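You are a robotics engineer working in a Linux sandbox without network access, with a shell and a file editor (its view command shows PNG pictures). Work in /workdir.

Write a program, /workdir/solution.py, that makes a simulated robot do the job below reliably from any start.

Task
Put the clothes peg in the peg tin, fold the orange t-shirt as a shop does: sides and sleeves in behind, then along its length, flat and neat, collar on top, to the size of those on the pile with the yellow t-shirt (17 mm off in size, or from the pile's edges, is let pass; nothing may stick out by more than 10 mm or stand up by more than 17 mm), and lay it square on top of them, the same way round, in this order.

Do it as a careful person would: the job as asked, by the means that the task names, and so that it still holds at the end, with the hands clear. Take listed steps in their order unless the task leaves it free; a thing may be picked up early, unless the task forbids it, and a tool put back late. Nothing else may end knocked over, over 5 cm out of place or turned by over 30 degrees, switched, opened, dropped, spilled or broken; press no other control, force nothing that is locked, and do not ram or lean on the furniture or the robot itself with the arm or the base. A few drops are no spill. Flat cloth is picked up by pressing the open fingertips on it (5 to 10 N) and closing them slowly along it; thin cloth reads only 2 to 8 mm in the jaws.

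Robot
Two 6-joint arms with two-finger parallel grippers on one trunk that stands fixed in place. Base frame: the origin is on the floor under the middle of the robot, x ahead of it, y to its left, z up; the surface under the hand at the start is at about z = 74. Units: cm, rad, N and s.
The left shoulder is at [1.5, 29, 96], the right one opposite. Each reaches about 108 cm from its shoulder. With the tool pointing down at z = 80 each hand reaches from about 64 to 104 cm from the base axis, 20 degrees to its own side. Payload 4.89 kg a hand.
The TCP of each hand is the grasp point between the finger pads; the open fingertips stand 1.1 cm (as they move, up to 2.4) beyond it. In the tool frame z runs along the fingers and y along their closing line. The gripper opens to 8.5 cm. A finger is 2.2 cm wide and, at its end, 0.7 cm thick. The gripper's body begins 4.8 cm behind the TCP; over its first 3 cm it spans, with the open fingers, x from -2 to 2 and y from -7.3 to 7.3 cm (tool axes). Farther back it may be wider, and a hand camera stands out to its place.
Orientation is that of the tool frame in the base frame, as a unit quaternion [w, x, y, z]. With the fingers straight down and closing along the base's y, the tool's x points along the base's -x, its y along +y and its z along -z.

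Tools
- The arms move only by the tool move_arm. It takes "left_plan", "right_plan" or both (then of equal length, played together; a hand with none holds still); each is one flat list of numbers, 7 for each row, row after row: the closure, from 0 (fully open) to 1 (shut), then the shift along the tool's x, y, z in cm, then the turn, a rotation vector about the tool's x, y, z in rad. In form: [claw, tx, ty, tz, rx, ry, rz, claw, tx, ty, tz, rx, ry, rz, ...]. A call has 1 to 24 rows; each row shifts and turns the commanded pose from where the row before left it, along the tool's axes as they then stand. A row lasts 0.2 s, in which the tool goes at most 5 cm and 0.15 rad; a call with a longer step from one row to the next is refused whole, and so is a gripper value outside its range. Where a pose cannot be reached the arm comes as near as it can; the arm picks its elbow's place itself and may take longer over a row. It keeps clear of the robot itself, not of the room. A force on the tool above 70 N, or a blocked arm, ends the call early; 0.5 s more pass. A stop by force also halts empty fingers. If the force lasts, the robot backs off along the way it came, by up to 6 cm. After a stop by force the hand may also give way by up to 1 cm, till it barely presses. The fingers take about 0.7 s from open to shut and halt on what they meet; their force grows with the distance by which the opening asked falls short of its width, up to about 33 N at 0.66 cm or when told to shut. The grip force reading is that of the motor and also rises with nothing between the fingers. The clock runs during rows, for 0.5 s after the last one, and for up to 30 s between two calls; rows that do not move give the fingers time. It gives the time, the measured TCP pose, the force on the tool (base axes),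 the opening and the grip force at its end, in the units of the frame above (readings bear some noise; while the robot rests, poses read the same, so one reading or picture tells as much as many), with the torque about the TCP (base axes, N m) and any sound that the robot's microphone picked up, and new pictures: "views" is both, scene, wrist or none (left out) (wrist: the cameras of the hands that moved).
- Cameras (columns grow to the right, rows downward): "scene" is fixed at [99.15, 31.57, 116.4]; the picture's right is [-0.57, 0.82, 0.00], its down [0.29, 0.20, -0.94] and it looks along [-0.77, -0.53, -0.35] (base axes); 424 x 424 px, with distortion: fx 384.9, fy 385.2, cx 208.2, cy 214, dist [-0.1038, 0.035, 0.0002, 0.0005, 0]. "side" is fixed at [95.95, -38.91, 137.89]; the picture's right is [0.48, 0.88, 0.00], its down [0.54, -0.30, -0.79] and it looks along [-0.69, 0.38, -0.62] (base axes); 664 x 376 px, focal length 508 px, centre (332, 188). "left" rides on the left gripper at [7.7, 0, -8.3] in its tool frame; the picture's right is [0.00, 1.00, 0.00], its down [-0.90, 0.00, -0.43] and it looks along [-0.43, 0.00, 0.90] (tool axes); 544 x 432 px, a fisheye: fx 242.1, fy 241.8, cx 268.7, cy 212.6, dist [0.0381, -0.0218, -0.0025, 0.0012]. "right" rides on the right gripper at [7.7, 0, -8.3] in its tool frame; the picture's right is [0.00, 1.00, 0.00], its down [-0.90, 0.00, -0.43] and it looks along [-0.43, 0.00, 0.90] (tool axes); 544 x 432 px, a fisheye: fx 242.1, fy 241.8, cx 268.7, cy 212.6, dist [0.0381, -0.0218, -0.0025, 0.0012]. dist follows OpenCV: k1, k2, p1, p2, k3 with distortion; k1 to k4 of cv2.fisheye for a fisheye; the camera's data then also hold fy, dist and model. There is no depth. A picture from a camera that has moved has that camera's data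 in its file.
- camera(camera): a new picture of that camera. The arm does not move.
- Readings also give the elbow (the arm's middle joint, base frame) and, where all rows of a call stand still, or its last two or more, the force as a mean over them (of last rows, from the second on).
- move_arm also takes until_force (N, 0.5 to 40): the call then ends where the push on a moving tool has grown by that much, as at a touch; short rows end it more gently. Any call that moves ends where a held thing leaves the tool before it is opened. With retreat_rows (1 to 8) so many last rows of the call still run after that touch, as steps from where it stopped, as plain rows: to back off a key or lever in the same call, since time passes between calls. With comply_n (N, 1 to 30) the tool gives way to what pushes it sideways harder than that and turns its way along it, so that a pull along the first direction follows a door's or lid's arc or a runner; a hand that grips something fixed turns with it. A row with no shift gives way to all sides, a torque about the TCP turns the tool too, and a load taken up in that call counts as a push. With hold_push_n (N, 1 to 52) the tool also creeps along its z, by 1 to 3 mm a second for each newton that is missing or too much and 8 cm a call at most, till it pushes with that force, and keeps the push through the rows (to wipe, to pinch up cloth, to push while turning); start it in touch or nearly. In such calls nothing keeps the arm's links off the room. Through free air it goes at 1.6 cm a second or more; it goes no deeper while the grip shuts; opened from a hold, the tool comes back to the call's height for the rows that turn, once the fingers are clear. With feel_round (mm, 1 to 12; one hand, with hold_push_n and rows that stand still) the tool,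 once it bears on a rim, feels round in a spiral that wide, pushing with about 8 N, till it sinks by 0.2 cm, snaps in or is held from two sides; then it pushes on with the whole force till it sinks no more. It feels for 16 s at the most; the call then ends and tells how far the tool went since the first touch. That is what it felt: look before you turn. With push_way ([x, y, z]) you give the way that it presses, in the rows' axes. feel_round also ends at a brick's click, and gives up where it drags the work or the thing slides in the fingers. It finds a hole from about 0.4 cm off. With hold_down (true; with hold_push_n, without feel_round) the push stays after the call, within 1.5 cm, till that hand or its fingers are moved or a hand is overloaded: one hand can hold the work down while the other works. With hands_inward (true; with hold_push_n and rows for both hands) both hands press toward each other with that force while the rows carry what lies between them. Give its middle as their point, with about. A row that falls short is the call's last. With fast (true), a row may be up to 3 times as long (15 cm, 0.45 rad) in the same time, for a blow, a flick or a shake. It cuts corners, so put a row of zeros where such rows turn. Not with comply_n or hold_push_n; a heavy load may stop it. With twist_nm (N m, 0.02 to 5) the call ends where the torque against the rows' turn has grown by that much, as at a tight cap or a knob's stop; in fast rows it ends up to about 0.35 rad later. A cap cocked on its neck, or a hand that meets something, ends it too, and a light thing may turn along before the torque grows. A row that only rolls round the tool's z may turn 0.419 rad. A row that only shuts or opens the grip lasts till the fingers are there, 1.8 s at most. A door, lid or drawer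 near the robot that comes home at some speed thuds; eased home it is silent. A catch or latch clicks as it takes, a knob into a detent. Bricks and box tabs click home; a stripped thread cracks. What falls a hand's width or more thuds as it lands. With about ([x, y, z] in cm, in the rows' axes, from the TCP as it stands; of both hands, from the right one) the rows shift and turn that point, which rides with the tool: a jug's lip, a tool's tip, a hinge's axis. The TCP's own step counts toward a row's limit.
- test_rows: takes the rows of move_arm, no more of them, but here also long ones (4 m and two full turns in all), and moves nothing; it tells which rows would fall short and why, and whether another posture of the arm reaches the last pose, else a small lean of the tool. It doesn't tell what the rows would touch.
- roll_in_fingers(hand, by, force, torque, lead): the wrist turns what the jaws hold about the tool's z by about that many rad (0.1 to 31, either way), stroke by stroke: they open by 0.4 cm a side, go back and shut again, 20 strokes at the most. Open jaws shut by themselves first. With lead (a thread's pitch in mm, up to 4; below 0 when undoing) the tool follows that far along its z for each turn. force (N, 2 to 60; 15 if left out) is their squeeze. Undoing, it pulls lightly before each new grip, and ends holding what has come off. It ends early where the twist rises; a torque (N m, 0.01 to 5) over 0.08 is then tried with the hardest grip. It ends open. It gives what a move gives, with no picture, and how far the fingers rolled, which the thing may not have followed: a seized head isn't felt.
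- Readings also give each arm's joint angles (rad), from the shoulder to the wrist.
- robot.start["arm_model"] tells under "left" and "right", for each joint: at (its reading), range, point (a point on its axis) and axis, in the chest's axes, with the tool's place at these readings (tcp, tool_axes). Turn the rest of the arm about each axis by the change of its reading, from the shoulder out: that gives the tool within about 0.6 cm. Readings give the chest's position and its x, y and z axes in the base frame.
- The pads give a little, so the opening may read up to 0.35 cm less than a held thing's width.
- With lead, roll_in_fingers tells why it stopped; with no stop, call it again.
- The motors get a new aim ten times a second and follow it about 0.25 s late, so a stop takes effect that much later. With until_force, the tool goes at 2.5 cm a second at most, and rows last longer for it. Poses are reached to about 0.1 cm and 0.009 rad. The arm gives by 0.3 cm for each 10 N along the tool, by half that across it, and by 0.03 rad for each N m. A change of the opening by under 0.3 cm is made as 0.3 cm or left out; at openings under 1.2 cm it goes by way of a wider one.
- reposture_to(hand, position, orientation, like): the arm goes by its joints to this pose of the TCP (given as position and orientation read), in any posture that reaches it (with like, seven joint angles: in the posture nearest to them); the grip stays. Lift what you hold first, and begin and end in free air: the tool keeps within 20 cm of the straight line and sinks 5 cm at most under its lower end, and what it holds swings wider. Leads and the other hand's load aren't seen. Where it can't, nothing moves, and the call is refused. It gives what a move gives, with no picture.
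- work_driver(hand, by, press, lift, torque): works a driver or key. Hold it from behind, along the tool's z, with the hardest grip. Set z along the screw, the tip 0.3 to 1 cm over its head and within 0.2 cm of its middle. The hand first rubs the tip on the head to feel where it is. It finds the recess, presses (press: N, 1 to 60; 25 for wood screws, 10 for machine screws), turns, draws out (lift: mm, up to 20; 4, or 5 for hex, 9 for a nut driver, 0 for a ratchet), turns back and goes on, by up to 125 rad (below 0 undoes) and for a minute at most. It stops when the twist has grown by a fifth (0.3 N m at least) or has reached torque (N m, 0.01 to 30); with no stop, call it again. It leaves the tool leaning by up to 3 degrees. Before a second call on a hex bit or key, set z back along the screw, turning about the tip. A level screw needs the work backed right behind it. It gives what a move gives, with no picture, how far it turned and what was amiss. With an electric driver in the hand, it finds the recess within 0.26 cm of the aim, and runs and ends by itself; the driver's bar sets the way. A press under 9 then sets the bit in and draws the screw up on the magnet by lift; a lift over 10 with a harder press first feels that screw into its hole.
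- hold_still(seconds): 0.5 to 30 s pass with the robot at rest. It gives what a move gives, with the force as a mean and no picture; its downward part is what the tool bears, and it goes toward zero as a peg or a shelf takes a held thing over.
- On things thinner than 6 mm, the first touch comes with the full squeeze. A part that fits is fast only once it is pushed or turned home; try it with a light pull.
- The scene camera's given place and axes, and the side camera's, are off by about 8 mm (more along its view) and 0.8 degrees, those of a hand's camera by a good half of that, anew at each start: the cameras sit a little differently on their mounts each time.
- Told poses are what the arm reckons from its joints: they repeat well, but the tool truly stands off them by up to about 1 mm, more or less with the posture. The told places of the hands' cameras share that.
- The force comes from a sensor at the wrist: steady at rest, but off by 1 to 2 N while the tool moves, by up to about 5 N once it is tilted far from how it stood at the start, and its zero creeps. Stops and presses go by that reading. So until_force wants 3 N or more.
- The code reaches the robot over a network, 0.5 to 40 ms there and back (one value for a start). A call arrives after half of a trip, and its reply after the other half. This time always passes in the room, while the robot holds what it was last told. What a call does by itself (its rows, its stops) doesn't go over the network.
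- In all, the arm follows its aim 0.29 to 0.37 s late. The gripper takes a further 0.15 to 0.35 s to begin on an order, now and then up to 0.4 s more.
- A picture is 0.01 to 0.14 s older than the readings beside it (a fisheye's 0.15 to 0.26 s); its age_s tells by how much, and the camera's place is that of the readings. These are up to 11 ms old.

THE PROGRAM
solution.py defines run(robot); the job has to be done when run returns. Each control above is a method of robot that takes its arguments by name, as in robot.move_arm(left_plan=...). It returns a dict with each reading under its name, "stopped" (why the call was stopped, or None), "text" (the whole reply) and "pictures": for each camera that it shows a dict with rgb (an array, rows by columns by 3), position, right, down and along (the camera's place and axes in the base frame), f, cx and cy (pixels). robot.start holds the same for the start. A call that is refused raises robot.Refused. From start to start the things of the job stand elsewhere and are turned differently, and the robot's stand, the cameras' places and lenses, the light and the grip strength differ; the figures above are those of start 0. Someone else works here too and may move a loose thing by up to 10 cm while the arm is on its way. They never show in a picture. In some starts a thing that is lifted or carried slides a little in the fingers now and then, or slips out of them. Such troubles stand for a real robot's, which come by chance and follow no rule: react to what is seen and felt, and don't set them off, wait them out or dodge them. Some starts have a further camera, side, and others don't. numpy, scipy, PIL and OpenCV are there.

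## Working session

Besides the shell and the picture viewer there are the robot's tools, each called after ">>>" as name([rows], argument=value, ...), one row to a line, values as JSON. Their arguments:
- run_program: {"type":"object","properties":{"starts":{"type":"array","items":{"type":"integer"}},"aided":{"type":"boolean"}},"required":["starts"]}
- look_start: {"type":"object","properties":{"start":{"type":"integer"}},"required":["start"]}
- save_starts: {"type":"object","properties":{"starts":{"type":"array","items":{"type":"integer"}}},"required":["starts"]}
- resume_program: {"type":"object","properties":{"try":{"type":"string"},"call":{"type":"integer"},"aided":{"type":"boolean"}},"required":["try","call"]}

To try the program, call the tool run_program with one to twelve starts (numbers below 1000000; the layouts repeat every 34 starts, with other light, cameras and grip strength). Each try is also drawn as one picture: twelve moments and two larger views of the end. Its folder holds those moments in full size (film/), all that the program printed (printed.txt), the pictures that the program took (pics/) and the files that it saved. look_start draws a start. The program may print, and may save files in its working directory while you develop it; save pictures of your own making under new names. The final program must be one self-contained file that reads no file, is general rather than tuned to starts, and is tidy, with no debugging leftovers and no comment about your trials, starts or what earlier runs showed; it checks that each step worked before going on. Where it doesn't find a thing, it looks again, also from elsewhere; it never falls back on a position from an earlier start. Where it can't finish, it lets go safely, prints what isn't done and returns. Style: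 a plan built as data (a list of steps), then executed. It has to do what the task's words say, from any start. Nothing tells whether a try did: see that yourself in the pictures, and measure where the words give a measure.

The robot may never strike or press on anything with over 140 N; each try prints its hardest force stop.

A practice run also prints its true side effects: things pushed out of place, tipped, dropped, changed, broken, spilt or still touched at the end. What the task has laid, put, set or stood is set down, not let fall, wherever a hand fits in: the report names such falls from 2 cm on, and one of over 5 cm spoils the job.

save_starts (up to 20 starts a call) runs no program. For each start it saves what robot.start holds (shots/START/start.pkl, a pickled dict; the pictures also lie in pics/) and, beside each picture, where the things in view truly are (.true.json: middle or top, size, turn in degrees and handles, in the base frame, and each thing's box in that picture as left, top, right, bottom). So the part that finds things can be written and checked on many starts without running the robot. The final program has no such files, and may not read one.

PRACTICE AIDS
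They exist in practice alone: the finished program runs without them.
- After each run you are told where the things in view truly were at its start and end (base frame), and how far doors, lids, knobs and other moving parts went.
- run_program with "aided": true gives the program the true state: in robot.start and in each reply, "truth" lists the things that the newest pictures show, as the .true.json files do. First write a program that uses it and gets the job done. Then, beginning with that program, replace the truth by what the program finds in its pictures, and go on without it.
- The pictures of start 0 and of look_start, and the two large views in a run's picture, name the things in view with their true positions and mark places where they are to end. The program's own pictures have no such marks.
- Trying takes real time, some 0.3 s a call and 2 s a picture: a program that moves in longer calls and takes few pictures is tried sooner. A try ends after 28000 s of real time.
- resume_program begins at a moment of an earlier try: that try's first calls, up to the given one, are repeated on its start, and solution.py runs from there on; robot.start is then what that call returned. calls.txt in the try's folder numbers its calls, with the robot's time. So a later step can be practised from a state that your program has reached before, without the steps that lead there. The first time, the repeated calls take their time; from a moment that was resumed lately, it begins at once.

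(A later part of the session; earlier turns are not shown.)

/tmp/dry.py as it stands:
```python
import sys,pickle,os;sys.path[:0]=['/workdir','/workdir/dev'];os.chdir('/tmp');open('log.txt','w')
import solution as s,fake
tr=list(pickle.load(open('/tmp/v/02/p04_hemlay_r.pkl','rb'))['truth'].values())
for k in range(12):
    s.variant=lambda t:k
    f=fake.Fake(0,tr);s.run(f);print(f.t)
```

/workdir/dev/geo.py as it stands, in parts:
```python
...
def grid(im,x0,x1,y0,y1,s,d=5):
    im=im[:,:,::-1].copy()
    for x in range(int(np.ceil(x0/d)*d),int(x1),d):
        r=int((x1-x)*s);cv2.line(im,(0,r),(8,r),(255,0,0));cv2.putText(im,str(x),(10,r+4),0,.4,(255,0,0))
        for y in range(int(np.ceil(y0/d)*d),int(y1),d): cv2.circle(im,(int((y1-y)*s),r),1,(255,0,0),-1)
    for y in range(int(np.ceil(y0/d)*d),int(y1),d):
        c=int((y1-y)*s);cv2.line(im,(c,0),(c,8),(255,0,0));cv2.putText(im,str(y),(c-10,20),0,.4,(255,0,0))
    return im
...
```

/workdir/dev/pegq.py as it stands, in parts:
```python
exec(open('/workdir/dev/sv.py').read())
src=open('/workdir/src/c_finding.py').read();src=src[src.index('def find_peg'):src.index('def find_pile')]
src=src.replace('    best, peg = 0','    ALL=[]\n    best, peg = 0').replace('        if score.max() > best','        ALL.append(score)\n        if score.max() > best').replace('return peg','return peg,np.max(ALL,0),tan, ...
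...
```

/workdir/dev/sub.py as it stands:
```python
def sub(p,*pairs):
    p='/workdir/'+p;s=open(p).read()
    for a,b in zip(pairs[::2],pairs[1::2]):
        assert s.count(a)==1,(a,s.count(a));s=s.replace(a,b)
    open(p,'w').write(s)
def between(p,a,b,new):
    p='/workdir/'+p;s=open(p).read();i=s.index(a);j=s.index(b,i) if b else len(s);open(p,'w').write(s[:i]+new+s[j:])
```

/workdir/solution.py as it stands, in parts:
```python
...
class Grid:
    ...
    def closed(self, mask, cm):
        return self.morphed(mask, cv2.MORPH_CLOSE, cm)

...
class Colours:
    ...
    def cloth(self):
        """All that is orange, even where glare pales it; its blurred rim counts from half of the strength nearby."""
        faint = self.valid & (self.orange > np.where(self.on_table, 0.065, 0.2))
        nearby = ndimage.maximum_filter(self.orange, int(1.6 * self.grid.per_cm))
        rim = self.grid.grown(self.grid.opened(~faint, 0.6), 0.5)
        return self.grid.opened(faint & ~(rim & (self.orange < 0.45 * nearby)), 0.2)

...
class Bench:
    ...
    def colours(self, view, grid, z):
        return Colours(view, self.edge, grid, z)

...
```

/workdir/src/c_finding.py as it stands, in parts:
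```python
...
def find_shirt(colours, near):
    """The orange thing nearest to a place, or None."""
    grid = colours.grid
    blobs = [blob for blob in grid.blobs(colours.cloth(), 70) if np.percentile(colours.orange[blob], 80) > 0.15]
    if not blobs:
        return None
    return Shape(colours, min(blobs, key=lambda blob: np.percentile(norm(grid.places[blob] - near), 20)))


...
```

View /workdir/dev/m.jpg

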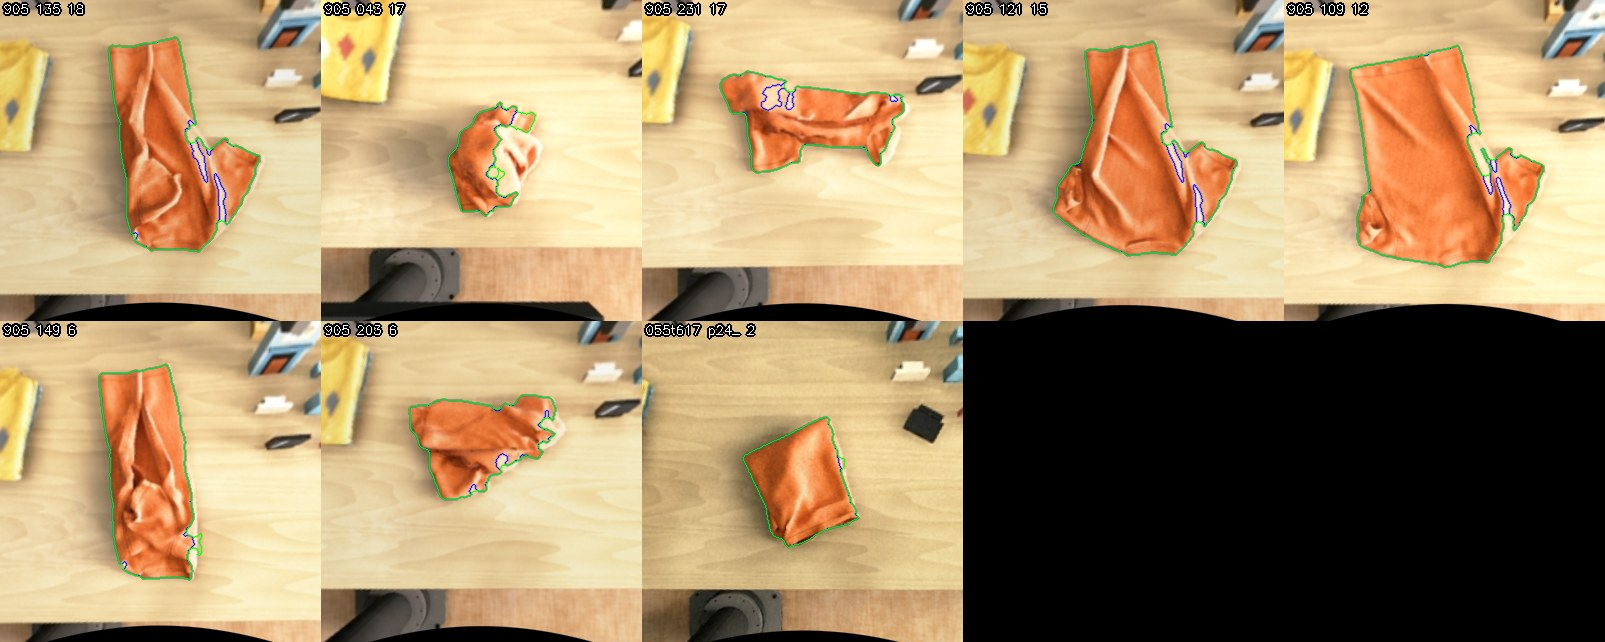

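```bash
cd /workdir; python - <<'E'
exec(open('dev/sub.py').read())
sub('src/c_finding.py','''    blobs = [blob for blob in grid.blobs(colours.cloth(), 70) if np.percentile(colours.orange[blob], 80) > 0.15]
''','''    cloth = grid.closed(colours.cloth(), 0.7)   # across streaks of glare
    blobs = [blob for blob in grid.blobs(cloth, 70) if np.percentile(colours.orange[blob], 80) > 0.15]
''')
E
cat src/*.py > solution.py; python -m py_compile solution.py; python dev/dry.py 2>&1 | cut -c1-160 | tail -40; diff dev/final_057.py solution.py; cp solution.py dev/final_058.py
```

```text
stretch_out ok None 70.9 0.7
stretch_out ok None 114.2 0.7
lay_by_hem ok None 142.8 1.9
spread_shirt ok None 175.9 3.1
fold_side ok None 189.4 0.0
fold_side ok None 205.3 0.0
fold_sleeve ok None 222.9 0.1
fold_sleeve ok None 240.3 0.1
folded_in ok True 243.0 0.0
fold_length ok None 258.9 0.9
has_pile_size ok True 263.7 0.0
lay_on_pile ok None 286.8 1.1
on_pile_within ok False 292.4 0.0
draw_pile_near ok None 292.4 0.0
   (0, -4) (0, 16)   (0, -4) (0, 16)   (0, -4) (0, 16)   (0, -4) (0, 16)   (12, -3) (49, 18)   (3, -5) (31, 16)   (0, -4) (23, 15)   (0, -4) (13, 16)   (0, -4) 
put_pile_back ok None 319.3 0.0
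P(F([76.5, 3.8],26.1),[21.8, 17.7, 77.9])
draw_pile_near ok None 319.3 0.0
   (0, 0) (0, 24)   (0, 0) (0, 24)   (0, 0) (0, 24)   (0, 0) (0, 24)   (24, 0) (43, 27)   (15, -1) (30, 25)   (6, -2) (25, 24)   (0, 0) (23, 23)   (0, 0) (13, 2
put_pile_back ok None 350.7 0.0
P(F([76.5, 3.8],26.1),[21.8, 17.7, 77.9])
draw_pile_near ok None 361.6 0.0
   (0, 0) (0, 16)   (0, 0) (0, 16)   (0, 0) (0, 16)   (0, 0) (0, 16)   (9, -2) (55, 16)   (3, -1) (32, 18)   (0, 0) (23, 15)   (0, 0) (13, 16)   (0, 0) (0, 16) 
put_pile_back ok None 404.0 0.1
P(F([76.5, 3.8],26.1),[21.8, 17.7, 77.9])
draw_pile_near ok None 414.1 0.0
   (0, 4) (0, 24)   (0, 4) (0, 24)   (0, 4) (0, 24)   (0, 4) (0, 24)   (0, 4) (0, 24)   (19, 6) (53, 37)   (12, 3) (33, 27)   (9, 4) (27, 23)   (3, 3) (25, 24) 
put_pile_back ok None 459.5 0.1
P(F([76.8, 3.8],26.5),[21.8, 17.7, 77.9])
draw_pile_near ok None 470.4 0.0
   (0, -24) (0, -12)   (0, -24) (0, -12)   (0, -24) (0, -12)   (0, -24) (0, -12)   (0, -24) (0, -12)   (0, -24) (7, -12)   (30, -29) (56, -10)   (0, -24) (23, -
put_pile_back ok None 516.8 0.1
P(F([76.3, 3.7],25.5),[21.8, 17.7, 77.9])
draw_pile_near ok None 530.8 0.0
   (0, -12) (0, 4)   (0, -12) (0, 4)   (0, -12) (0, 4)   (0, -12) (0, 4)   (0, -12) (0, 4)   (22, -14) (57, 2)   (0, -12) (20, 4)   (0, -12) (13, 4)   (0, -12) 
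put_pile_back ok None 575.8 0.1
P(F([76.5, 3.6],25.4),[21.8, 17.7, 77.9])
set_down ok None 586.4 0.0
set_down ok None 597.8 0.0
452c452,453
<         faint = self.valid & (self.orange > np.where(self.on_table, 0.065, 0.2))
---
>         least = np.interp(self.red + self.light, (-0.12, -0.04), (0.14, 0.065))   # what is pale and dark is a shadow
>         faint = self.valid & (self.orange > np.where(self.on_table, least, 0.2))
552c553,554
<     blobs = [blob for blob in grid.blobs(colours.cloth(), 70) if np.percentile(colours.orange[blob], 80) > 0.15]
---
>     cloth = grid.closed(colours.cloth(), 0.7)   # across streaks of glare
>     blobs = [blob for blob in grid.blobs(cloth, 70) if np.percentile(colours.orange[blob], 80) > 0.15]
712c714
<     leans, efforts, axes = np.arange(-40, 41, 4), [], []
---
>     leans, efforts, axes = np.arange(-44, 45, 4), [], []
841a844
> LAYING_ERROR = 2.0     # how far from its planned place the cloth may come to lie
853,854c856,860
<         return all(bar_poses(frame.moved(hold.ahead), TABLE + hold.height, hold.aside, cameras_outward, 5.0, give=0)
<                    for hold in holds)
---
>         for hold in holds:
>             bar = frame.moved(hold.ahead)
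>             bar_poses(bar, TABLE + hold.height, hold.aside, cameras_outward, 5.0, give=0)
>             for hand in HANDS if hold.closing else ():
>                 ways_to_bite(hand, Bite(bar.world((LAYING_ERROR, SIDE[hand] * (hold.aside - LAYING_ERROR))), bar.ahead, 0))
856a863
>     return True
1237c1244
<     inset += np.interp(reach, (19, 21), (0.6, 0))   # a sleeve whose cuff is turned over unrolls a little on the way
---
>     inset += np.interp(reach, (19, 21), (0.85, 0))   # a sleeve whose cuff is turned over unrolls a little on the way
1512c1519
<     Step("fold the left sleeve in", partial(fold_sleeve, way=1, inset=0.8, height=1.2), partial(sleeve_is_in, way=1),
---
>     Step("fold the left sleeve in", partial(fold_sleeve, way=1, inset=1.15, height=1.2), partial(sleeve_is_in, way=1),
```

>>> run_program(starts=[912,913,914,915,916,917,918,919,920,921,922,923])

```text
start 912: the program ran to its end; ended at 321 s after 179 calls; force stops 0; side effects: none; picture: runs/058_start912/film.png
truly, at the start (base frame, cm): clothes peg middle [50.0, -6.4, 74.8], turned 28.0 degrees; peg tin top [51.8, 12.5, 74.4], turned -4.0 degrees; orange t-shirt middle [66.2, -19.0, 77.2], its own corners (two of the hem, then the upper outer ends) [[58.3, -19.3, 74.1], [65.6, -18.7, 74.1], [70.9, -29.0, 74.1], [61.0, -11.2, 74.1]], the middle of its top edge [74.5, -21.5, 74.5], 21% lying open; peg tin middle [51.8, 12.5, 76.0], turned -4.0 degrees; miniature television middle [78.5, -61.0, 76.7], turned -86.0 degrees; miniature window shade middle [86.3, -59.0, 75.4], turned -88.0 degrees; miniature fireplace middle [94.2, -59.0, 81.5], turned -84.0 degrees; mug middle [75.0, 38.0, 80.7], turned -70.0 degrees; folded yellow t-shirt middle [81.8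, 3.2, 77.1], turned -71.0 degrees; folded blue t-shirt middle [82.7, 4.2, 75.0], turned -74.0 degrees
truly, at the end (base frame, cm): clothes peg middle [52.1, 12.0, 75.2], turned -49.0 degrees; peg tin top [51.8, 12.5, 74.4], turned -4.0 degrees; orange t-shirt middle [80.1, 2.7, 79.7], its own corners (two of the hem, then the upper outer ends) [[88.4, 8.3, 78.5], [88.1, 2.0, 78.5], [80.6, 7.9, 79.3], [85.8, -1.6, 79.9]], the middle of its top edge [91.7, 7.8, 78.3], 26% lying open; folded yellow t-shirt middle [81.8, 3.2, 77.1], turned -71.0 degrees; miniature television middle [78.5, -61.0, 76.7], turned -86.0 degrees; folded blue t-shirt middle [82.7, 4.2, 75.0], turned -74.0 degrees; miniature window shade middle [86.3, -59.0, 75.4], turned -88.0 degrees
truly, parts that move: kettle switch turns from 0 (shut) to 14 (open) degrees: 0 at the start, 0 to 0 on the way, 0 at the end; kettle lid turns from 0 (shut) to 82 (open) degrees: -0 at the start, -0 to -0 on the way, -0 at the end
Done.

start 913: the program ran to its end; ended at 390 s after 209 calls; force stops 0; side effects: none; picture: runs/058_start913/film.png
truly, at the start (base frame, cm): clothes peg middle [52.2, -3.3, 74.8], turned 176.0 degrees; peg tin top [52.1, 8.4, 74.4], turned -115.0 degrees; orange t-shirt middle [61.6, -31.7, 77.2], its own corners (two of the hem, then the upper outer ends) [[53.7, -31.0, 74.1], [61.0, -31.3, 74.1], [65.0, -42.2, 74.1], [57.4, -23.3, 74.1]], the middle of its top edge [69.6, -35.3, 74.5], 21% lying open; peg tin middle [52.1, 8.4, 76.0], turned -115.0 degrees; mug middle [75.0, 33.0, 80.7], turned -70.0 degrees; folded yellow t-shirt middle [81.7, -2.1, 77.1], turned -61.0 degrees; folded blue t-shirt middle [82.3, -1.6, 75.0], turned -63.0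 degrees; miniature television middle [78.5, -66.0, 76.7], turned -86.0 degrees
truly, at the end (base frame, cm): clothes peg middle [52.6, 8.3, 75.2], turned -161.0 degrees; peg tin top [52.1, 8.4, 74.4], turned -115.0 degrees; orange t-shirt middle [81.2, -1.8, 79.4], its own corners (two of the hem, then the upper outer ends) [[85.8, 7.5, 79.0], [91.2, -2.8, 78.4], [85.6, 2.3, 78.7], [86.5, -3.4, 80.1]], the middle of its top edge [89.9, 5.8, 78.3], 29% lying open; peg tin middle [52.1, 8.4, 76.0], turned -115.0 degrees; mug middle [75.0, 33.0, 80.7], turned -70.0 degrees; miniature canvas middle [78.5, -75.5, 75.3], turned -90.0 degrees; miniature television middle [78.5, -66.0, 76.7], turned -86.0 degrees; folded yellow t-shirt middle [81.7, -2.1, 77.1], turned -61.0 degrees; miniature cabinet middle [86.5, -78.0, 76.8], turned -86.0 degrees
truly, parts that move: kettle switch turns from 0 (shut) to 14 (open) degrees: 0 at the start, 0 to 0 on the way, 0 at the end; kettle lid turns from 0 (shut) to 82 (open) degrees: -0 at the start, -0 to -0 on the way, -0 at the end
Could not have the shirt lie flat and square: the result is not as it should be.
Not done: have the shirt lie flat and square.

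start 914: the program ran to its end; ended at 293 s after 161 calls; force stops 0; side effects: none; picture: runs/058_start914/film.png
truly, at the start (base frame, cm): clothes peg middle [34.6, 19.0, 74.8], turned -33.0 degrees; peg tin top [37.8, 30.5, 74.4], turned -92.0 degrees; orange t-shirt middle [44.6, -3.8, 77.2], its own corners (two of the hem, then the upper outer ends) [[36.8, -5.0, 74.1], [43.9, -3.5, 74.1], [50.5, -13.2, 74.1], [38.4, 3.3, 74.1]], the middle of its top edge [53.2, -5.3, 74.5], 21% lying open; folded yellow t-shirt middle [62.4, 12.7, 77.1], turned -94.0 degrees; mug middle [60.0, 53.0, 80.7], turned -70.0 degrees; peg tin middle [37.8, 30.5, 76.0], turned -92.0 degrees; folded blue t-shirt middle [63.4, 12.6, 75.0], turned -97.0 degrees; kettle switch middle [74.3, 52.3, 79.8], turned to 0.0 degrees (shut 0.0, open 14.0); kettle lid middle [84.1, 57.5, 97.5], turned to -0.0 degrees (shut 0.0, open 82.0)
truly, at the end (base frame, cm): clothes peg middle [37.9, 30.1, 75.2], turned -45.0 degrees; peg tin top [37.8, 30.5, 74.4], turned -92.0 degrees; orange t-shirt middle [61.3, 12.6, 79.7], its own corners (two of the hem, then the upper outer ends) [[69.7, 14.1, 78.6], [70.1, 10.6, 78.7], [62.6, 16.4, 79.9], [69.6, 9.5, 79.7]], the middle of its top edge [72.7, 10.5, 78.5], 25% lying open; miniature television middle [63.5, -46.0, 76.7], turned -86.0 degrees; folded yellow t-shirt middle [62.4, 12.7, 77.1], turned -94.0 degrees; miniature window shade middle [71.3, -44.0, 75.4], turned -88.0 degrees; miniature fireplace middle [79.3, -44.5, 81.5], turned -85.0 degrees; folded blue t-shirt middle [63.4, 12.6, 75.0], turned -97.0 degrees; miniature canvas middle [63.5, -55.5, 75.3], turned -90.0 degrees
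truly, parts that move: kettle switch turns from 0 (shut) to 14 (open) degrees: 0 at the start, 0 to 0 on the way, 0 at the end; kettle lid turns from 0 (shut) to 82 (open) degrees: -0 at the start, -0 to -0 on the way, -0 at the end
Done.

start 915: the program ran to its end; ended at 482 s after 264 calls; force stops 0; side effects: tee pile was pushed out of place; picture: runs/058_start915/film.png
truly, at the start (base frame, cm): clothes peg middle [86.5, 8.8, 74.8], turned 10.0 degrees; peg tin top [78.1, 25.4, 74.4], turned -90.0 degrees; orange t-shirt middle [86.9, -19.5, 77.2], its own corners (two of the hem, then the upper outer ends) [[79.0, -20.2, 74.1], [86.2, -19.1, 74.1], [92.1, -29.2, 74.1], [81.1, -11.9, 74.1]], the middle of its top edge [95.3, -21.5, 74.5], 21% lying open; peg tin middle [78.1, 25.4, 76.0], turned -90.0 degrees
truly, at the end (base frame, cm): clothes peg middle [78.1, 25.2, 75.2], turned -45.0 degrees; peg tin top [78.1, 25.4, 74.4], turned -90.0 degrees; orange t-shirt middle [100.7, 11.9, 79.5], its own corners (two of the hem, then the upper outer ends) [[104.8, 21.8, 79.1], [110.9, 13.5, 78.3], [105.8, 17.2, 78.8], [91.9, 10.7, 79.1]], the middle of its top edge [109.0, 18.4, 77.1], 27% lying open; peg tin middle [78.1, 25.4, 76.0], turned -90.0 degrees
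truly, parts that move: kettle switch turns from 0 (shut) to 14 (open) degrees: 0 at the start, 0 to 0 on the way, 0 at the end
Could not fold the left sleeve in: the fingers did not get the cloth.
Could not fold the left sleeve in: the fingers did not get the cloth.
Could not leave the pile where it stood: the result is not as it should be.
Could not leave the pile where it stood: the result is not as it should be.
Could not leave the pile where it stood: the result is not as it should be.
Not done: leave the pile where it stood.

start 916: the program ran to its end; ended at 327 s after 172 calls; force stops 0; side effects: none; picture: runs/058_start916/film.png
truly, at the start (base frame, cm): clothes peg middle [67.9, 12.8, 74.8], turned -9.0 degrees; peg tin top [65.1, 25.2, 74.4], turned -87.0 degrees; orange t-shirt middle [82.3, -13.1, 77.2], its own corners (two of the hem, then the upper outer ends) [[74.5, -11.7, 74.1], [81.7, -12.6, 74.1], [84.9, -23.8, 74.1], [78.7, -4.3, 74.1]], the middle of its top edge [90.0, -17.2, 74.5], 21% lying open; peg tin middle [65.1, 25.2, 76.0], turned -87.0 degrees; folded yellow t-shirt middle [88.2, 18.1, 77.1], turned -98.0 degrees; folded blue t-shirt middle [89.2, 17.7, 75.0], turned -100.0 degrees; mug middle [90.0, 48.0, 80.7], turned -70.0 degrees
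truly, at the end (base frame, cm): clothes peg middle [65.4, 24.9, 75.2], turned -42.0 degrees; peg tin top [65.1, 25.2, 74.4], turned -87.0 degrees; orange t-shirt middle [88.0, 18.4, 79.5], its own corners (two of the hem, then the upper outer ends) [[96.8, 20.8, 78.6], [95.6, 14.5, 78.5], [92.2, 21.3, 79.1], [92.2, 14.8, 80.0]], the middle of its top edge [100.0, 16.4, 78.0], 29% lying open; folded yellow t-shirt middle [88.2, 18.1, 77.1], turned -98.0 degrees; folded blue t-shirt middle [89.2, 17.7, 75.0], turned -100.0 degrees
truly, parts that move: kettle switch turns from 0 (shut) to 14 (open) degrees: 0 at the start, 0 to 0 on the way, 0 at the end; kettle lid turns from 0 (shut) to 82 (open) degrees: -0 at the start, -0 to -0 on the way, -0 at the end
Done.

start 917: the program ran to its end; ended at 329 s after 180 calls; force stops 0; side effects: none; picture: runs/058_start917/film.png
truly, at the start (base frame, cm): clothes peg middle [36.3, 1.2, 74.8], turned -45.0 degrees; peg tin top [36.3, 20.7, 74.4], turned -96.0 degrees; orange t-shirt middle [44.0, -12.8, 77.2], its own corners (two of the hem, then the upper outer ends) [[36.9, -16.3, 74.1], [43.2, -12.7, 74.1], [52.4, -19.9, 74.1], [35.9, -7.9, 74.1]], the middle of its top edge [52.6, -11.6, 74.5], 20% lying open; folded yellow t-shirt middle [57.9, 13.6, 77.1], turned -90.0 degrees; folded blue t-shirt middle [58.9, 13.9, 75.0], turned -92.0 degrees; peg tin middle [36.3, 20.7, 76.0], turned -96.0 degrees; miniature television middle [63.5, -51.0, 76.7], turned -86.0 degrees; miniature fireplace middle [79.2, -49.0, 81.5], turned -84.0 degrees; miniature window shade middle [71.3, -49.0, 75.4], turned -88.0 degrees; mug middle [60.0, 48.0, 80.7], turned -70.0 degrees
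truly, at the end (base frame, cm): clothes peg middle [36.4, 20.8, 75.2], turned -50.0 degrees; peg tin top [36.3, 20.7, 74.4], turned -96.0 degrees; orange t-shirt middle [56.7, 13.7, 79.6], its own corners (two of the hem, then the upper outer ends) [[63.6, 16.3, 79.1], [63.6, 11.8, 79.5], [57.9, 18.1, 79.3], [60.6, 10.0, 80.9]], the middle of its top edge [68.5, 12.4, 78.3], 26% lying open; folded yellow t-shirt middle [57.9, 13.6, 77.1], turned -90.0 degrees; miniature television middle [63.5, -51.0, 76.7], turned -86.0 degrees; folded blue t-shirt middle [58.9, 13.9, 75.0], turned -92.0 degrees; miniature window shade middle [71.3, -49.0, 75.4], turned -88.0 degrees; miniature fireplace middle [79.2, -49.0, 81.5], turned -84.0 degrees
truly, parts that move: kettle switch turns from 0 (shut) to 14 (open) degrees: 0 at the start, 0 to 0 on the way, 0 at the end; kettle lid turns from 0 (shut) to 82 (open) degrees: -0 at the start, -0 to -0 on the way, -0 at the end
Done.

start 918: the program ran to its end; ended at 319 s after 178 calls; force stops 0; side effects: none; picture: runs/058_start918/film.png
truly, at the start (base frame, cm): clothes peg middle [47.6, -8.5, 74.8], turned 168.0 degrees; peg tin top [45.9, 9.2, 74.4], turned -91.0 degrees; orange t-shirt middle [53.7, -20.2, 77.2], its own corners (two of the hem, then the upper outer ends) [[46.0, -22.1, 74.1], [53.0, -20.0, 74.1], [60.3, -29.0, 74.1], [47.0, -13.6, 74.1]], the middle of its top edge [62.4, -21.0, 74.5], 20% lying open; peg tin middle [45.9, 9.2, 76.0], turned -91.0 degrees; folded yellow t-shirt middle [76.4, 3.6, 77.1], turned -66.0 degrees; folded blue t-shirt middle [77.2, 4.3, 75.0], turned -69.0 degrees; mug middle [70.0, 38.0, 80.7], turned -70.0 degrees; miniature television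 middle [73.5, -61.0, 76.7], turned -86.0 degrees
truly, at the end (base frame, cm): clothes peg middle [46.1, 9.1, 75.2], turned 134.0 degrees; peg tin top [45.9, 9.2, 74.4], turned -91.0 degrees; orange t-shirt middle [76.0, 3.4, 79.5], its own corners (two of the hem, then the upper outer ends) [[82.3, 9.8, 78.7], [85.3, 5.2, 79.0], [76.8, 6.7, 79.4], [77.6, 7.3, 80.8]], the middle of its top edge [87.0, 8.0, 78.2], 27% lying open; folded yellow t-shirt middle [76.4, 3.6, 77.1], turned -66.0 degrees; miniature television middle [73.5, -61.0, 76.7], turned -86.0 degrees; folded blue t-shirt middle [77.2, 4.3, 75.0], turned -69.0 degrees; miniature window shade middle [81.3, -59.0, 75.4], turned -88.0 degrees; miniature fireplace middle [89.2, -59.0, 81.5], turned -84.0 degrees
truly, parts that move: kettle switch turns from 0 (shut) to 14 (open) degrees: 0 at the start, 0 to 0 on the way, 0 at the end; kettle lid turns from 0 (shut) to 82 (open) degrees: -0 at the start, -0 to -0 on the way, -0 at the end
Done.

start 919: the program ran to its end; ended at 458 s after 242 calls; force stops 0; side effects: none; picture: runs/058_start919/film.png
truly, at the start (base frame, cm): clothes peg middle [36.3, 7.1, 74.8], turned -117.0 degrees; peg tin top [37.7, 25.9, 74.4], turned -91.0 degrees; orange t-shirt middle [52.2, -10.3, 77.2], its own corners (two of the hem, then the upper outer ends) [[44.3, -9.2, 74.1], [51.6, -9.9, 74.1], [55.1, -21.0, 74.1], [48.3, -1.7, 74.1]], the middle of its top edge [59.9, -14.2, 74.5], 21% lying open; folded yellow t-shirt middle [60.9, 12.7, 77.1], turned -62.0 degrees; folded blue t-shirt middle [61.5, 13.2, 75.0], turned -64.0 degrees; mug middle [60.0, 48.0, 80.7], turned -70.0 degrees; peg tin middle [37.7, 25.9, 76.0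], turned -91.0 degrees; kettle switch middle [74.3, 47.3, 79.8], turned to 0.0 degrees (shut 0.0, open 14.0); miniature fireplace middle [79.2, -49.0, 81.5], turned -84.0 degrees; kettle lid middle [84.1, 52.5, 97.5], turned to -0.0 degrees (shut 0.0, open 82.0); miniature window shade middle [71.3, -49.0, 75.4], turned -88.0 degrees; miniature television middle [63.5, -51.0, 76.7], turned -86.0 degrees; kettle middle [84.0, 49.7, 87.4], turned -90.0 degrees
truly, at the end (base frame, cm): clothes peg middle [37.8, 25.7, 75.2], turned 135.0 degrees; peg tin top [37.7, 25.9, 74.4], turned -91.0 degrees; orange t-shirt middle [59.4, 11.7, 79.6], its own corners (two of the hem, then the upper outer ends) [[64.5, 17.0, 78.6], [67.5, 9.7, 79.7], [60.7, 17.0, 79.6], [63.3, 7.2, 80.2]], the middle of its top edge [71.4, 16.6, 78.4], 27% lying open; folded yellow t-shirt middle [60.9, 12.7, 77.1], turned -62.0 degrees; miniature television middle [63.5, -51.0, 76.7], turned -86.0 degrees; folded blue t-shirt middle [61.5, 13.2, 75.0], turned -64.0 degrees; miniature window shade middle [71.3, -49.0, 75.4], turned -88.0 degrees; miniature fireplace middle [79.2, -49.0, 81.5], turned -84.0 degrees
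truly, parts that move: kettle switch turns from 0 (shut) to 14 (open) degrees: 0 at the start, 0 to 0 on the way, 0 at the end; kettle lid turns from 0 (shut) to 82 (open) degrees: -0 at the start, -0 to -0 on the way, -0 at the end
Done.

start 920: the program ran to its end; ended at 327 s after 183 calls; force stops 0; side effects: none; picture: runs/058_start920/film.png
truly, at the start (base frame, cm): clothes peg middle [48.3, -10.4, 74.8], turned -20.0 degrees; peg tin top [45.7, 15.7, 74.4], turned -96.0 degrees; orange t-shirt middle [60.5, -20.6, 77.2], its own corners (two of the hem, then the upper outer ends) [[52.7, -19.2, 74.1], [59.9, -20.1, 74.1], [63.0, -31.4, 74.1], [57.0, -11.9, 74.1]], the middle of its top edge [68.1, -24.8, 74.5], 20% lying open; peg tin middle [45.7, 15.7, 76.0], turned -96.0 degrees; folded yellow t-shirt middle [76.9, 0.5, 77.1], turned -115.0 degrees; folded blue t-shirt middle [77.8, 1.0, 75.0], turned -117.0 degrees; mug middle [70.0, 38.0, 80.7], turned -70.0 degrees
truly, at the end (base frame, cm): clothes peg middle [45.8, 15.5, 75.2], turned -52.0 degrees; peg tin top [45.7, 15.7, 74.4], turned -96.0 degrees; orange t-shirt middle [75.7, 1.6, 79.7], its own corners (two of the hem, then the upper outer ends) [[83.9, -0.9, 78.7], [79.5, -4.2, 79.5], [76.5, 6.4, 79.8], [77.9, -1.1, 80.5]], the middle of its top edge [86.1, -3.9, 78.3], 26% lying open; miniature television middle [73.5, -61.0, 76.7], turned -86.0 degrees; folded yellow t-shirt middle [76.9, 0.5, 77.1], turned -115.0 degrees; miniature window shade middle [81.3, -59.0, 75.4], turned -88.0 degrees; folded blue t-shirt middle [77.8, 1.0, 75.0], turned -117.0 degrees; miniature fireplace middle [89.2, -59.0, 81.5], turned -84.0 degrees; miniature canvas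 middle [73.5, -70.5, 75.3], turned -90.0 degrees
truly, parts that move: kettle switch turns from 0 (shut) to 14 (open) degrees: 0 at the start, 0 to 0 on the way, 0 at the end; kettle lid turns from 0 (shut) to 82 (open) degrees: -0 at the start, -0 to -0 on the way, -0 at the end
Done.

start 921: the program ran to its end; ended at 335 s after 191 calls; force stops 0; side effects: none; picture: runs/058_start921/film.png
truly, at the start (base frame, cm): clothes peg middle [37.1, -3.5, 74.8], turned -150.0 degrees; peg tin top [38.3, 18.6, 74.4], turned -89.0 degrees; orange t-shirt middle [53.2, -20.3, 77.2], its own corners (two of the hem, then the upper outer ends) [[45.7, -17.7, 74.1], [52.8, -19.7, 74.1], [54.0, -31.3, 74.1], [51.1, -11.1, 74.1]], the middle of its top edge [60.1, -25.6, 74.5], 20% lying open; miniature fireplace middle [79.2, -54.0, 81.5], turned -84.0 degrees; miniature window shade middle [71.3, -54.0, 75.4], turned -88.0 degrees; miniature television middle [63.5, -56.0, 76.7], turned -86.0 degrees; peg tin middle [38.3, 18.6, 76.0], turned -89.0 degrees; folded yellow t-shirt middle [67.0, 0.2, 77.1], turned -76.0 degrees; mug middle [60.0, 43.0, 80.7], turned -70.0 degrees; folded blue t-shirt middle [68.0, 1.5, 75.0], turned -78.0 degrees; miniature window wall middle [87.4, -61.5, 82.1], turned -90.0 degrees; miniature canvas middle [63.5, -65.5, 75.3], turned -90.0 degrees; miniature plain wall middle [92.6, -61.5, 82.1], turned -90.0 degrees; kettle switch middle [74.3, 42.3, 79.8], turned to 0.0 degrees (shut 0.0, open 14.0)
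truly, at the end (base frame, cm): clothes peg middle [38.2, 18.7, 75.2], turned 135.0 degrees; peg tin top [38.3, 18.6, 74.4], turned -89.0 degrees; orange t-shirt middle [67.0, 0.1, 79.4], its own corners (two of the hem, then the upper outer ends) [[72.3, 5.8, 78.3], [73.1, -2.1, 78.8], [68.9, 2.9, 79.6], [74.1, 5.6, 78.2]], the middle of its top edge [79.6, 0.5, 77.7], 31% lying open; miniature television middle [63.5, -56.0, 76.7], turned -86.0 degrees; miniature window shade middle [71.3, -54.0, 75.4], turned -88.0 degrees; miniature fireplace middle [79.5, -55.2, 81.5], turned -86.0 degrees; folded yellow t-shirt middle [67.0, 0.2, 77.1], turned -76.0 degrees; miniature canvas middle [63.5, -65.5, 75.3], turned -90.0 degrees; folded blue t-shirt middle [68.0, 1.5, 75.0], turned -78.0 degrees; miniature cabinet middle [71.5, -68.0, 76.8], turned -86.0 degrees; miniature window wall middle [87.4, -61.5, 82.1], turned -90.0 degrees
truly, parts that move: kettle switch turns from 0 (shut) to 14 (open) degrees: 0 at the start, 0 to 0 on the way, 0 at the end; kettle lid turns from 0 (shut) to 82 (open) degrees: -0 at the start, -0 to -0 on the way, -0 at the end
Done.

start 922: the program ran to its end; ended at 340 s after 190 calls; force stops 0; side effects: none; picture: runs/058_start922/film.png
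truly, at the start (base frame, cm): clothes peg middle [59.5, -7.7, 74.8], turned 80.0 degrees; peg tin top [61.4, 18.2, 74.4], turned -97.0 degrees; orange t-shirt middle [76.0, -21.2, 77.2], its own corners (two of the hem, then the upper outer ends) [[68.5, -23.8, 74.1], [75.3, -21.1, 74.1], [83.4, -29.4, 74.1], [68.7, -15.3, 74.1]], the middle of its top edge [84.7, -21.2, 74.5], 21% lying open; peg tin middle [61.4, 18.2, 76.0], turned -97.0 degrees; folded yellow t-shirt middle [84.4, 7.4, 77.1], turned -104.0 degrees; mug middle [85.0, 43.0, 80.7], turned -70.0 degrees; folded blue t-shirt middle [85.3, 7.3, 75.0], turned -106.0 degrees
truly, at the end (base frame, cm): clothes peg middle [61.4, 18.5, 75.2], turned 128.0 degrees; peg tin top [61.4, 18.2, 74.4], turned -97.0 degrees; orange t-shirt middle [84.1, 7.3, 79.5], its own corners (two of the hem, then the upper outer ends) [[94.3, 8.5, 79.0], [90.4, 2.1, 78.6], [87.8, 7.0, 79.4], [89.0, 4.4, 79.9]], the middle of its top edge [95.6, 4.5, 78.2], 29% lying open; folded yellow t-shirt middle [84.4, 7.4, 77.1], turned -104.0 degrees; folded blue t-shirt middle [85.3, 7.3, 75.0], turned -106.0 degrees
truly, parts that move: kettle switch turns from 0 (shut) to 14 (open) degrees: 0 at the start, 0 to 0 on the way, 0 at the end; kettle lid turns from 0 (shut) to 82 (open) degrees: -0 at the start, -0 to -0 on the way, -0 at the end
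Done.

start 923: the program ran to its end; ended at 250 s after 134 calls; force stops 0; side effects: none; picture: runs/058_start923/film.png
truly, at the start (base frame, cm): clothes peg middle [40.6, 0.7, 74.8], turned 12.0 degrees; peg tin top [43.0, 19.8, 74.4], turned -14.0 degrees; orange t-shirt middle [59.1, -20.9, 77.2], its own corners (two of the hem, then the upper outer ends) [[51.2, -21.2, 74.1], [58.4, -20.5, 74.1], [63.9, -30.8, 74.1], [53.8, -13.1, 74.1]], the middle of its top edge [67.5, -23.3, 74.5], 20% lying open; folded yellow t-shirt middle [66.1, 7.6, 77.1], turned -100.0 degrees; folded blue t-shirt middle [67.1, 7.3, 75.0], turned -102.0 degrees; mug middle [65.0, 43.0, 80.7], turned -70.0 degrees; miniature television middle [68.5, -56.0, 76.7], turned -86.0 degrees; kettle lid middle [89.1, 47.5, 97.5], turned to -0.0 degrees (shut 0.0, open 82.0); kettle switch middle [79.3, 42.3, 79.8], turned to 0.0 degrees (shut 0.0, open 14.0); peg tin middle [43.0, 19.8, 76.0], turned -14.0 degrees; miniature window shade middle [76.3, -54.0, 75.4], turned -88.0 degrees; miniature fireplace middle [84.2, -54.0, 81.5], turned -84.0 degrees; kettle middle [89.0, 44.7, 87.4], turned -90.0 degrees; miniature canvas middle [68.5, -65.5, 75.3], turned -90.0 degrees
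truly, at the end (base frame, cm): clothes peg middle [40.6, 0.7, 74.8], turned 12.0 degrees; peg tin top [43.0, 19.8, 74.4], turned -14.0 degrees; orange t-shirt middle [59.1, -20.9, 77.2], its own corners (two of the hem, then the upper outer ends) [[51.2, -21.2, 74.1], [58.4, -20.5, 74.1], [63.9, -30.8, 74.1], [53.8, -13.1, 74.1]], the middle of its top edge [67.5, -23.3, 74.5], 20% lying open; teaspoon middle [64.0, 71.0, 76.7], turned 170.0 degrees; mug middle [65.0, 59.0, 80.7], turned -120.0 degrees; mug middle [65.0, 43.0, 80.7], turned -70.0 degrees; folded yellow t-shirt middle [66.1, 7.6, 77.1], turned -100.0 degrees; folded blue t-shirt middle [67.1, 7.3, 75.0], turned -102.0 degrees
truly, parts that move: kettle lid turns from 0 (shut) to 82 (open) degrees: -0 at the start, -0 to -0 on the way, -0 at the end; kettle switch turns from 0 (shut) to 14 (open) degrees: 0 at the start, 0 to 0 on the way, 0 at the end
Could not put the peg in the tin: the peg is not in the jaws.
Could not put the peg in the tin: the peg is not in the jaws.
Could not put the peg in the tin: the peg is not in the jaws.
Could not put the peg in the tin: the peg is not in the jaws.
Could not put the peg in the tin: the peg is not in the jaws.
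Could not put the peg in the tin: the peg is not in the jaws.
Not done: put the peg in the tin; spread the shirt face down; fold the right side in; fold the left side in; fold the left sleeve in; fold the right sleeve in; fold the shirt along its length; bring the pile within reach; lay the shirt on the pile; have the shirt lie flat and square.
```

```bash
cd /workdir; cmp solution.py dev/final_058.py; time python dev/plain.py 058 912 913 914 916 917 918 919 920 921 922; cp dev/m.jpg dev/final058.jpg; ls runs/058_start923/pics/*.png | xargs -n1 basename | tr '\n' ' '
```

```text
913 size 23.2x21.3 out: collar +0.6 fold -0.3 L +2.0 R +0.4 z med 80.5 p99 81.5 | pile [81.71 -2.06] 30 [21.9 17.8 77.9]
912 size 23.3x18.0 out: collar +0.1 fold +0.3 L -0.2 R -0.8 z med 80.9 p99 81.4 | pile [81.82  3.18] 20 [21.7 17.6 77.9]
916 size 23.0x19.7 out: collar +0.9 fold -0.8 L +0.8 R +0.0 z med 82.9 p99 84.6 | pile [88.12 18.19] -7 [21.5 18.1 77.9]
914 size 21.8x19.2 out: collar -1.4 fold +0.4 L +0.0 R +0.3 z med 80.8 p99 81.3 | pile [62.17 12.46] -3 [21.5 17.7 77.9]
919 size 23.7x19.4 out: collar +0.2 fold +0.7 L +0.1 R +0.3 z med 81.1 p99 84.6 | pile [60.99 12.63] 29 [21.7 17.9 77.9]
918 size 22.9x18.9 out: collar +0.4 fold -0.4 L -0.0 R +0.0 z med 80.5 p99 81.2 | pile [76.57  3.66] 25 [21.7 17.7 77.9]
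917 size 22.5x18.7 out: collar -0.0 fold -0.4 L -0.1 R -0.1 z med 81.1 p99 81.6 | pile [57.92 13.77] 1 [21.7 18.1 77.9]
920 size 22.3x18.9 out: collar -0.7 fold +0.1 L +0.3 R -0.2 z med 81.0 p99 81.8 | pile [77.12  0.58] -24 [21.8 18.  77.9]
921 size 24.2x22.1 out: collar +1.6 fold -0.3 L +1.8 R +1.4 z med 80.6 p99 84.3 | pile [66.98  0.12] 15 [21.5 17.7 77.9]
922 size 22.9x20.8 out: collar +0.7 fold -0.6 L +0.8 R +1.1 z med 80.7 p99 81.4 | pile [84.5   7.39] -14 [21.7 18.2 77.9]
000_left.png 000_right.png 000_scene.png 000_side.png 001_left.png 002_right.png 004_left.png 007_left.png 009_left.png 012_right.png 014_right.png 017_right.png 020_left.png 022_left.png 025_left.png 027_left.png 044_left.png 046_left.png 049_left.png 051_left.png 068_left.png 070_left.png 073_left.png 088_left.png 091_left.png 093_left.png 096_left.png 098_left.png 114_left.png 116_left.png 118_left.png 121_left.png 123_left.png 125_left.png 140_left.png 142_left.png 145_left.png 147_left.png 149_left.png real	1m9.218s
user	2m14.211s
sys	0m1.484s
```

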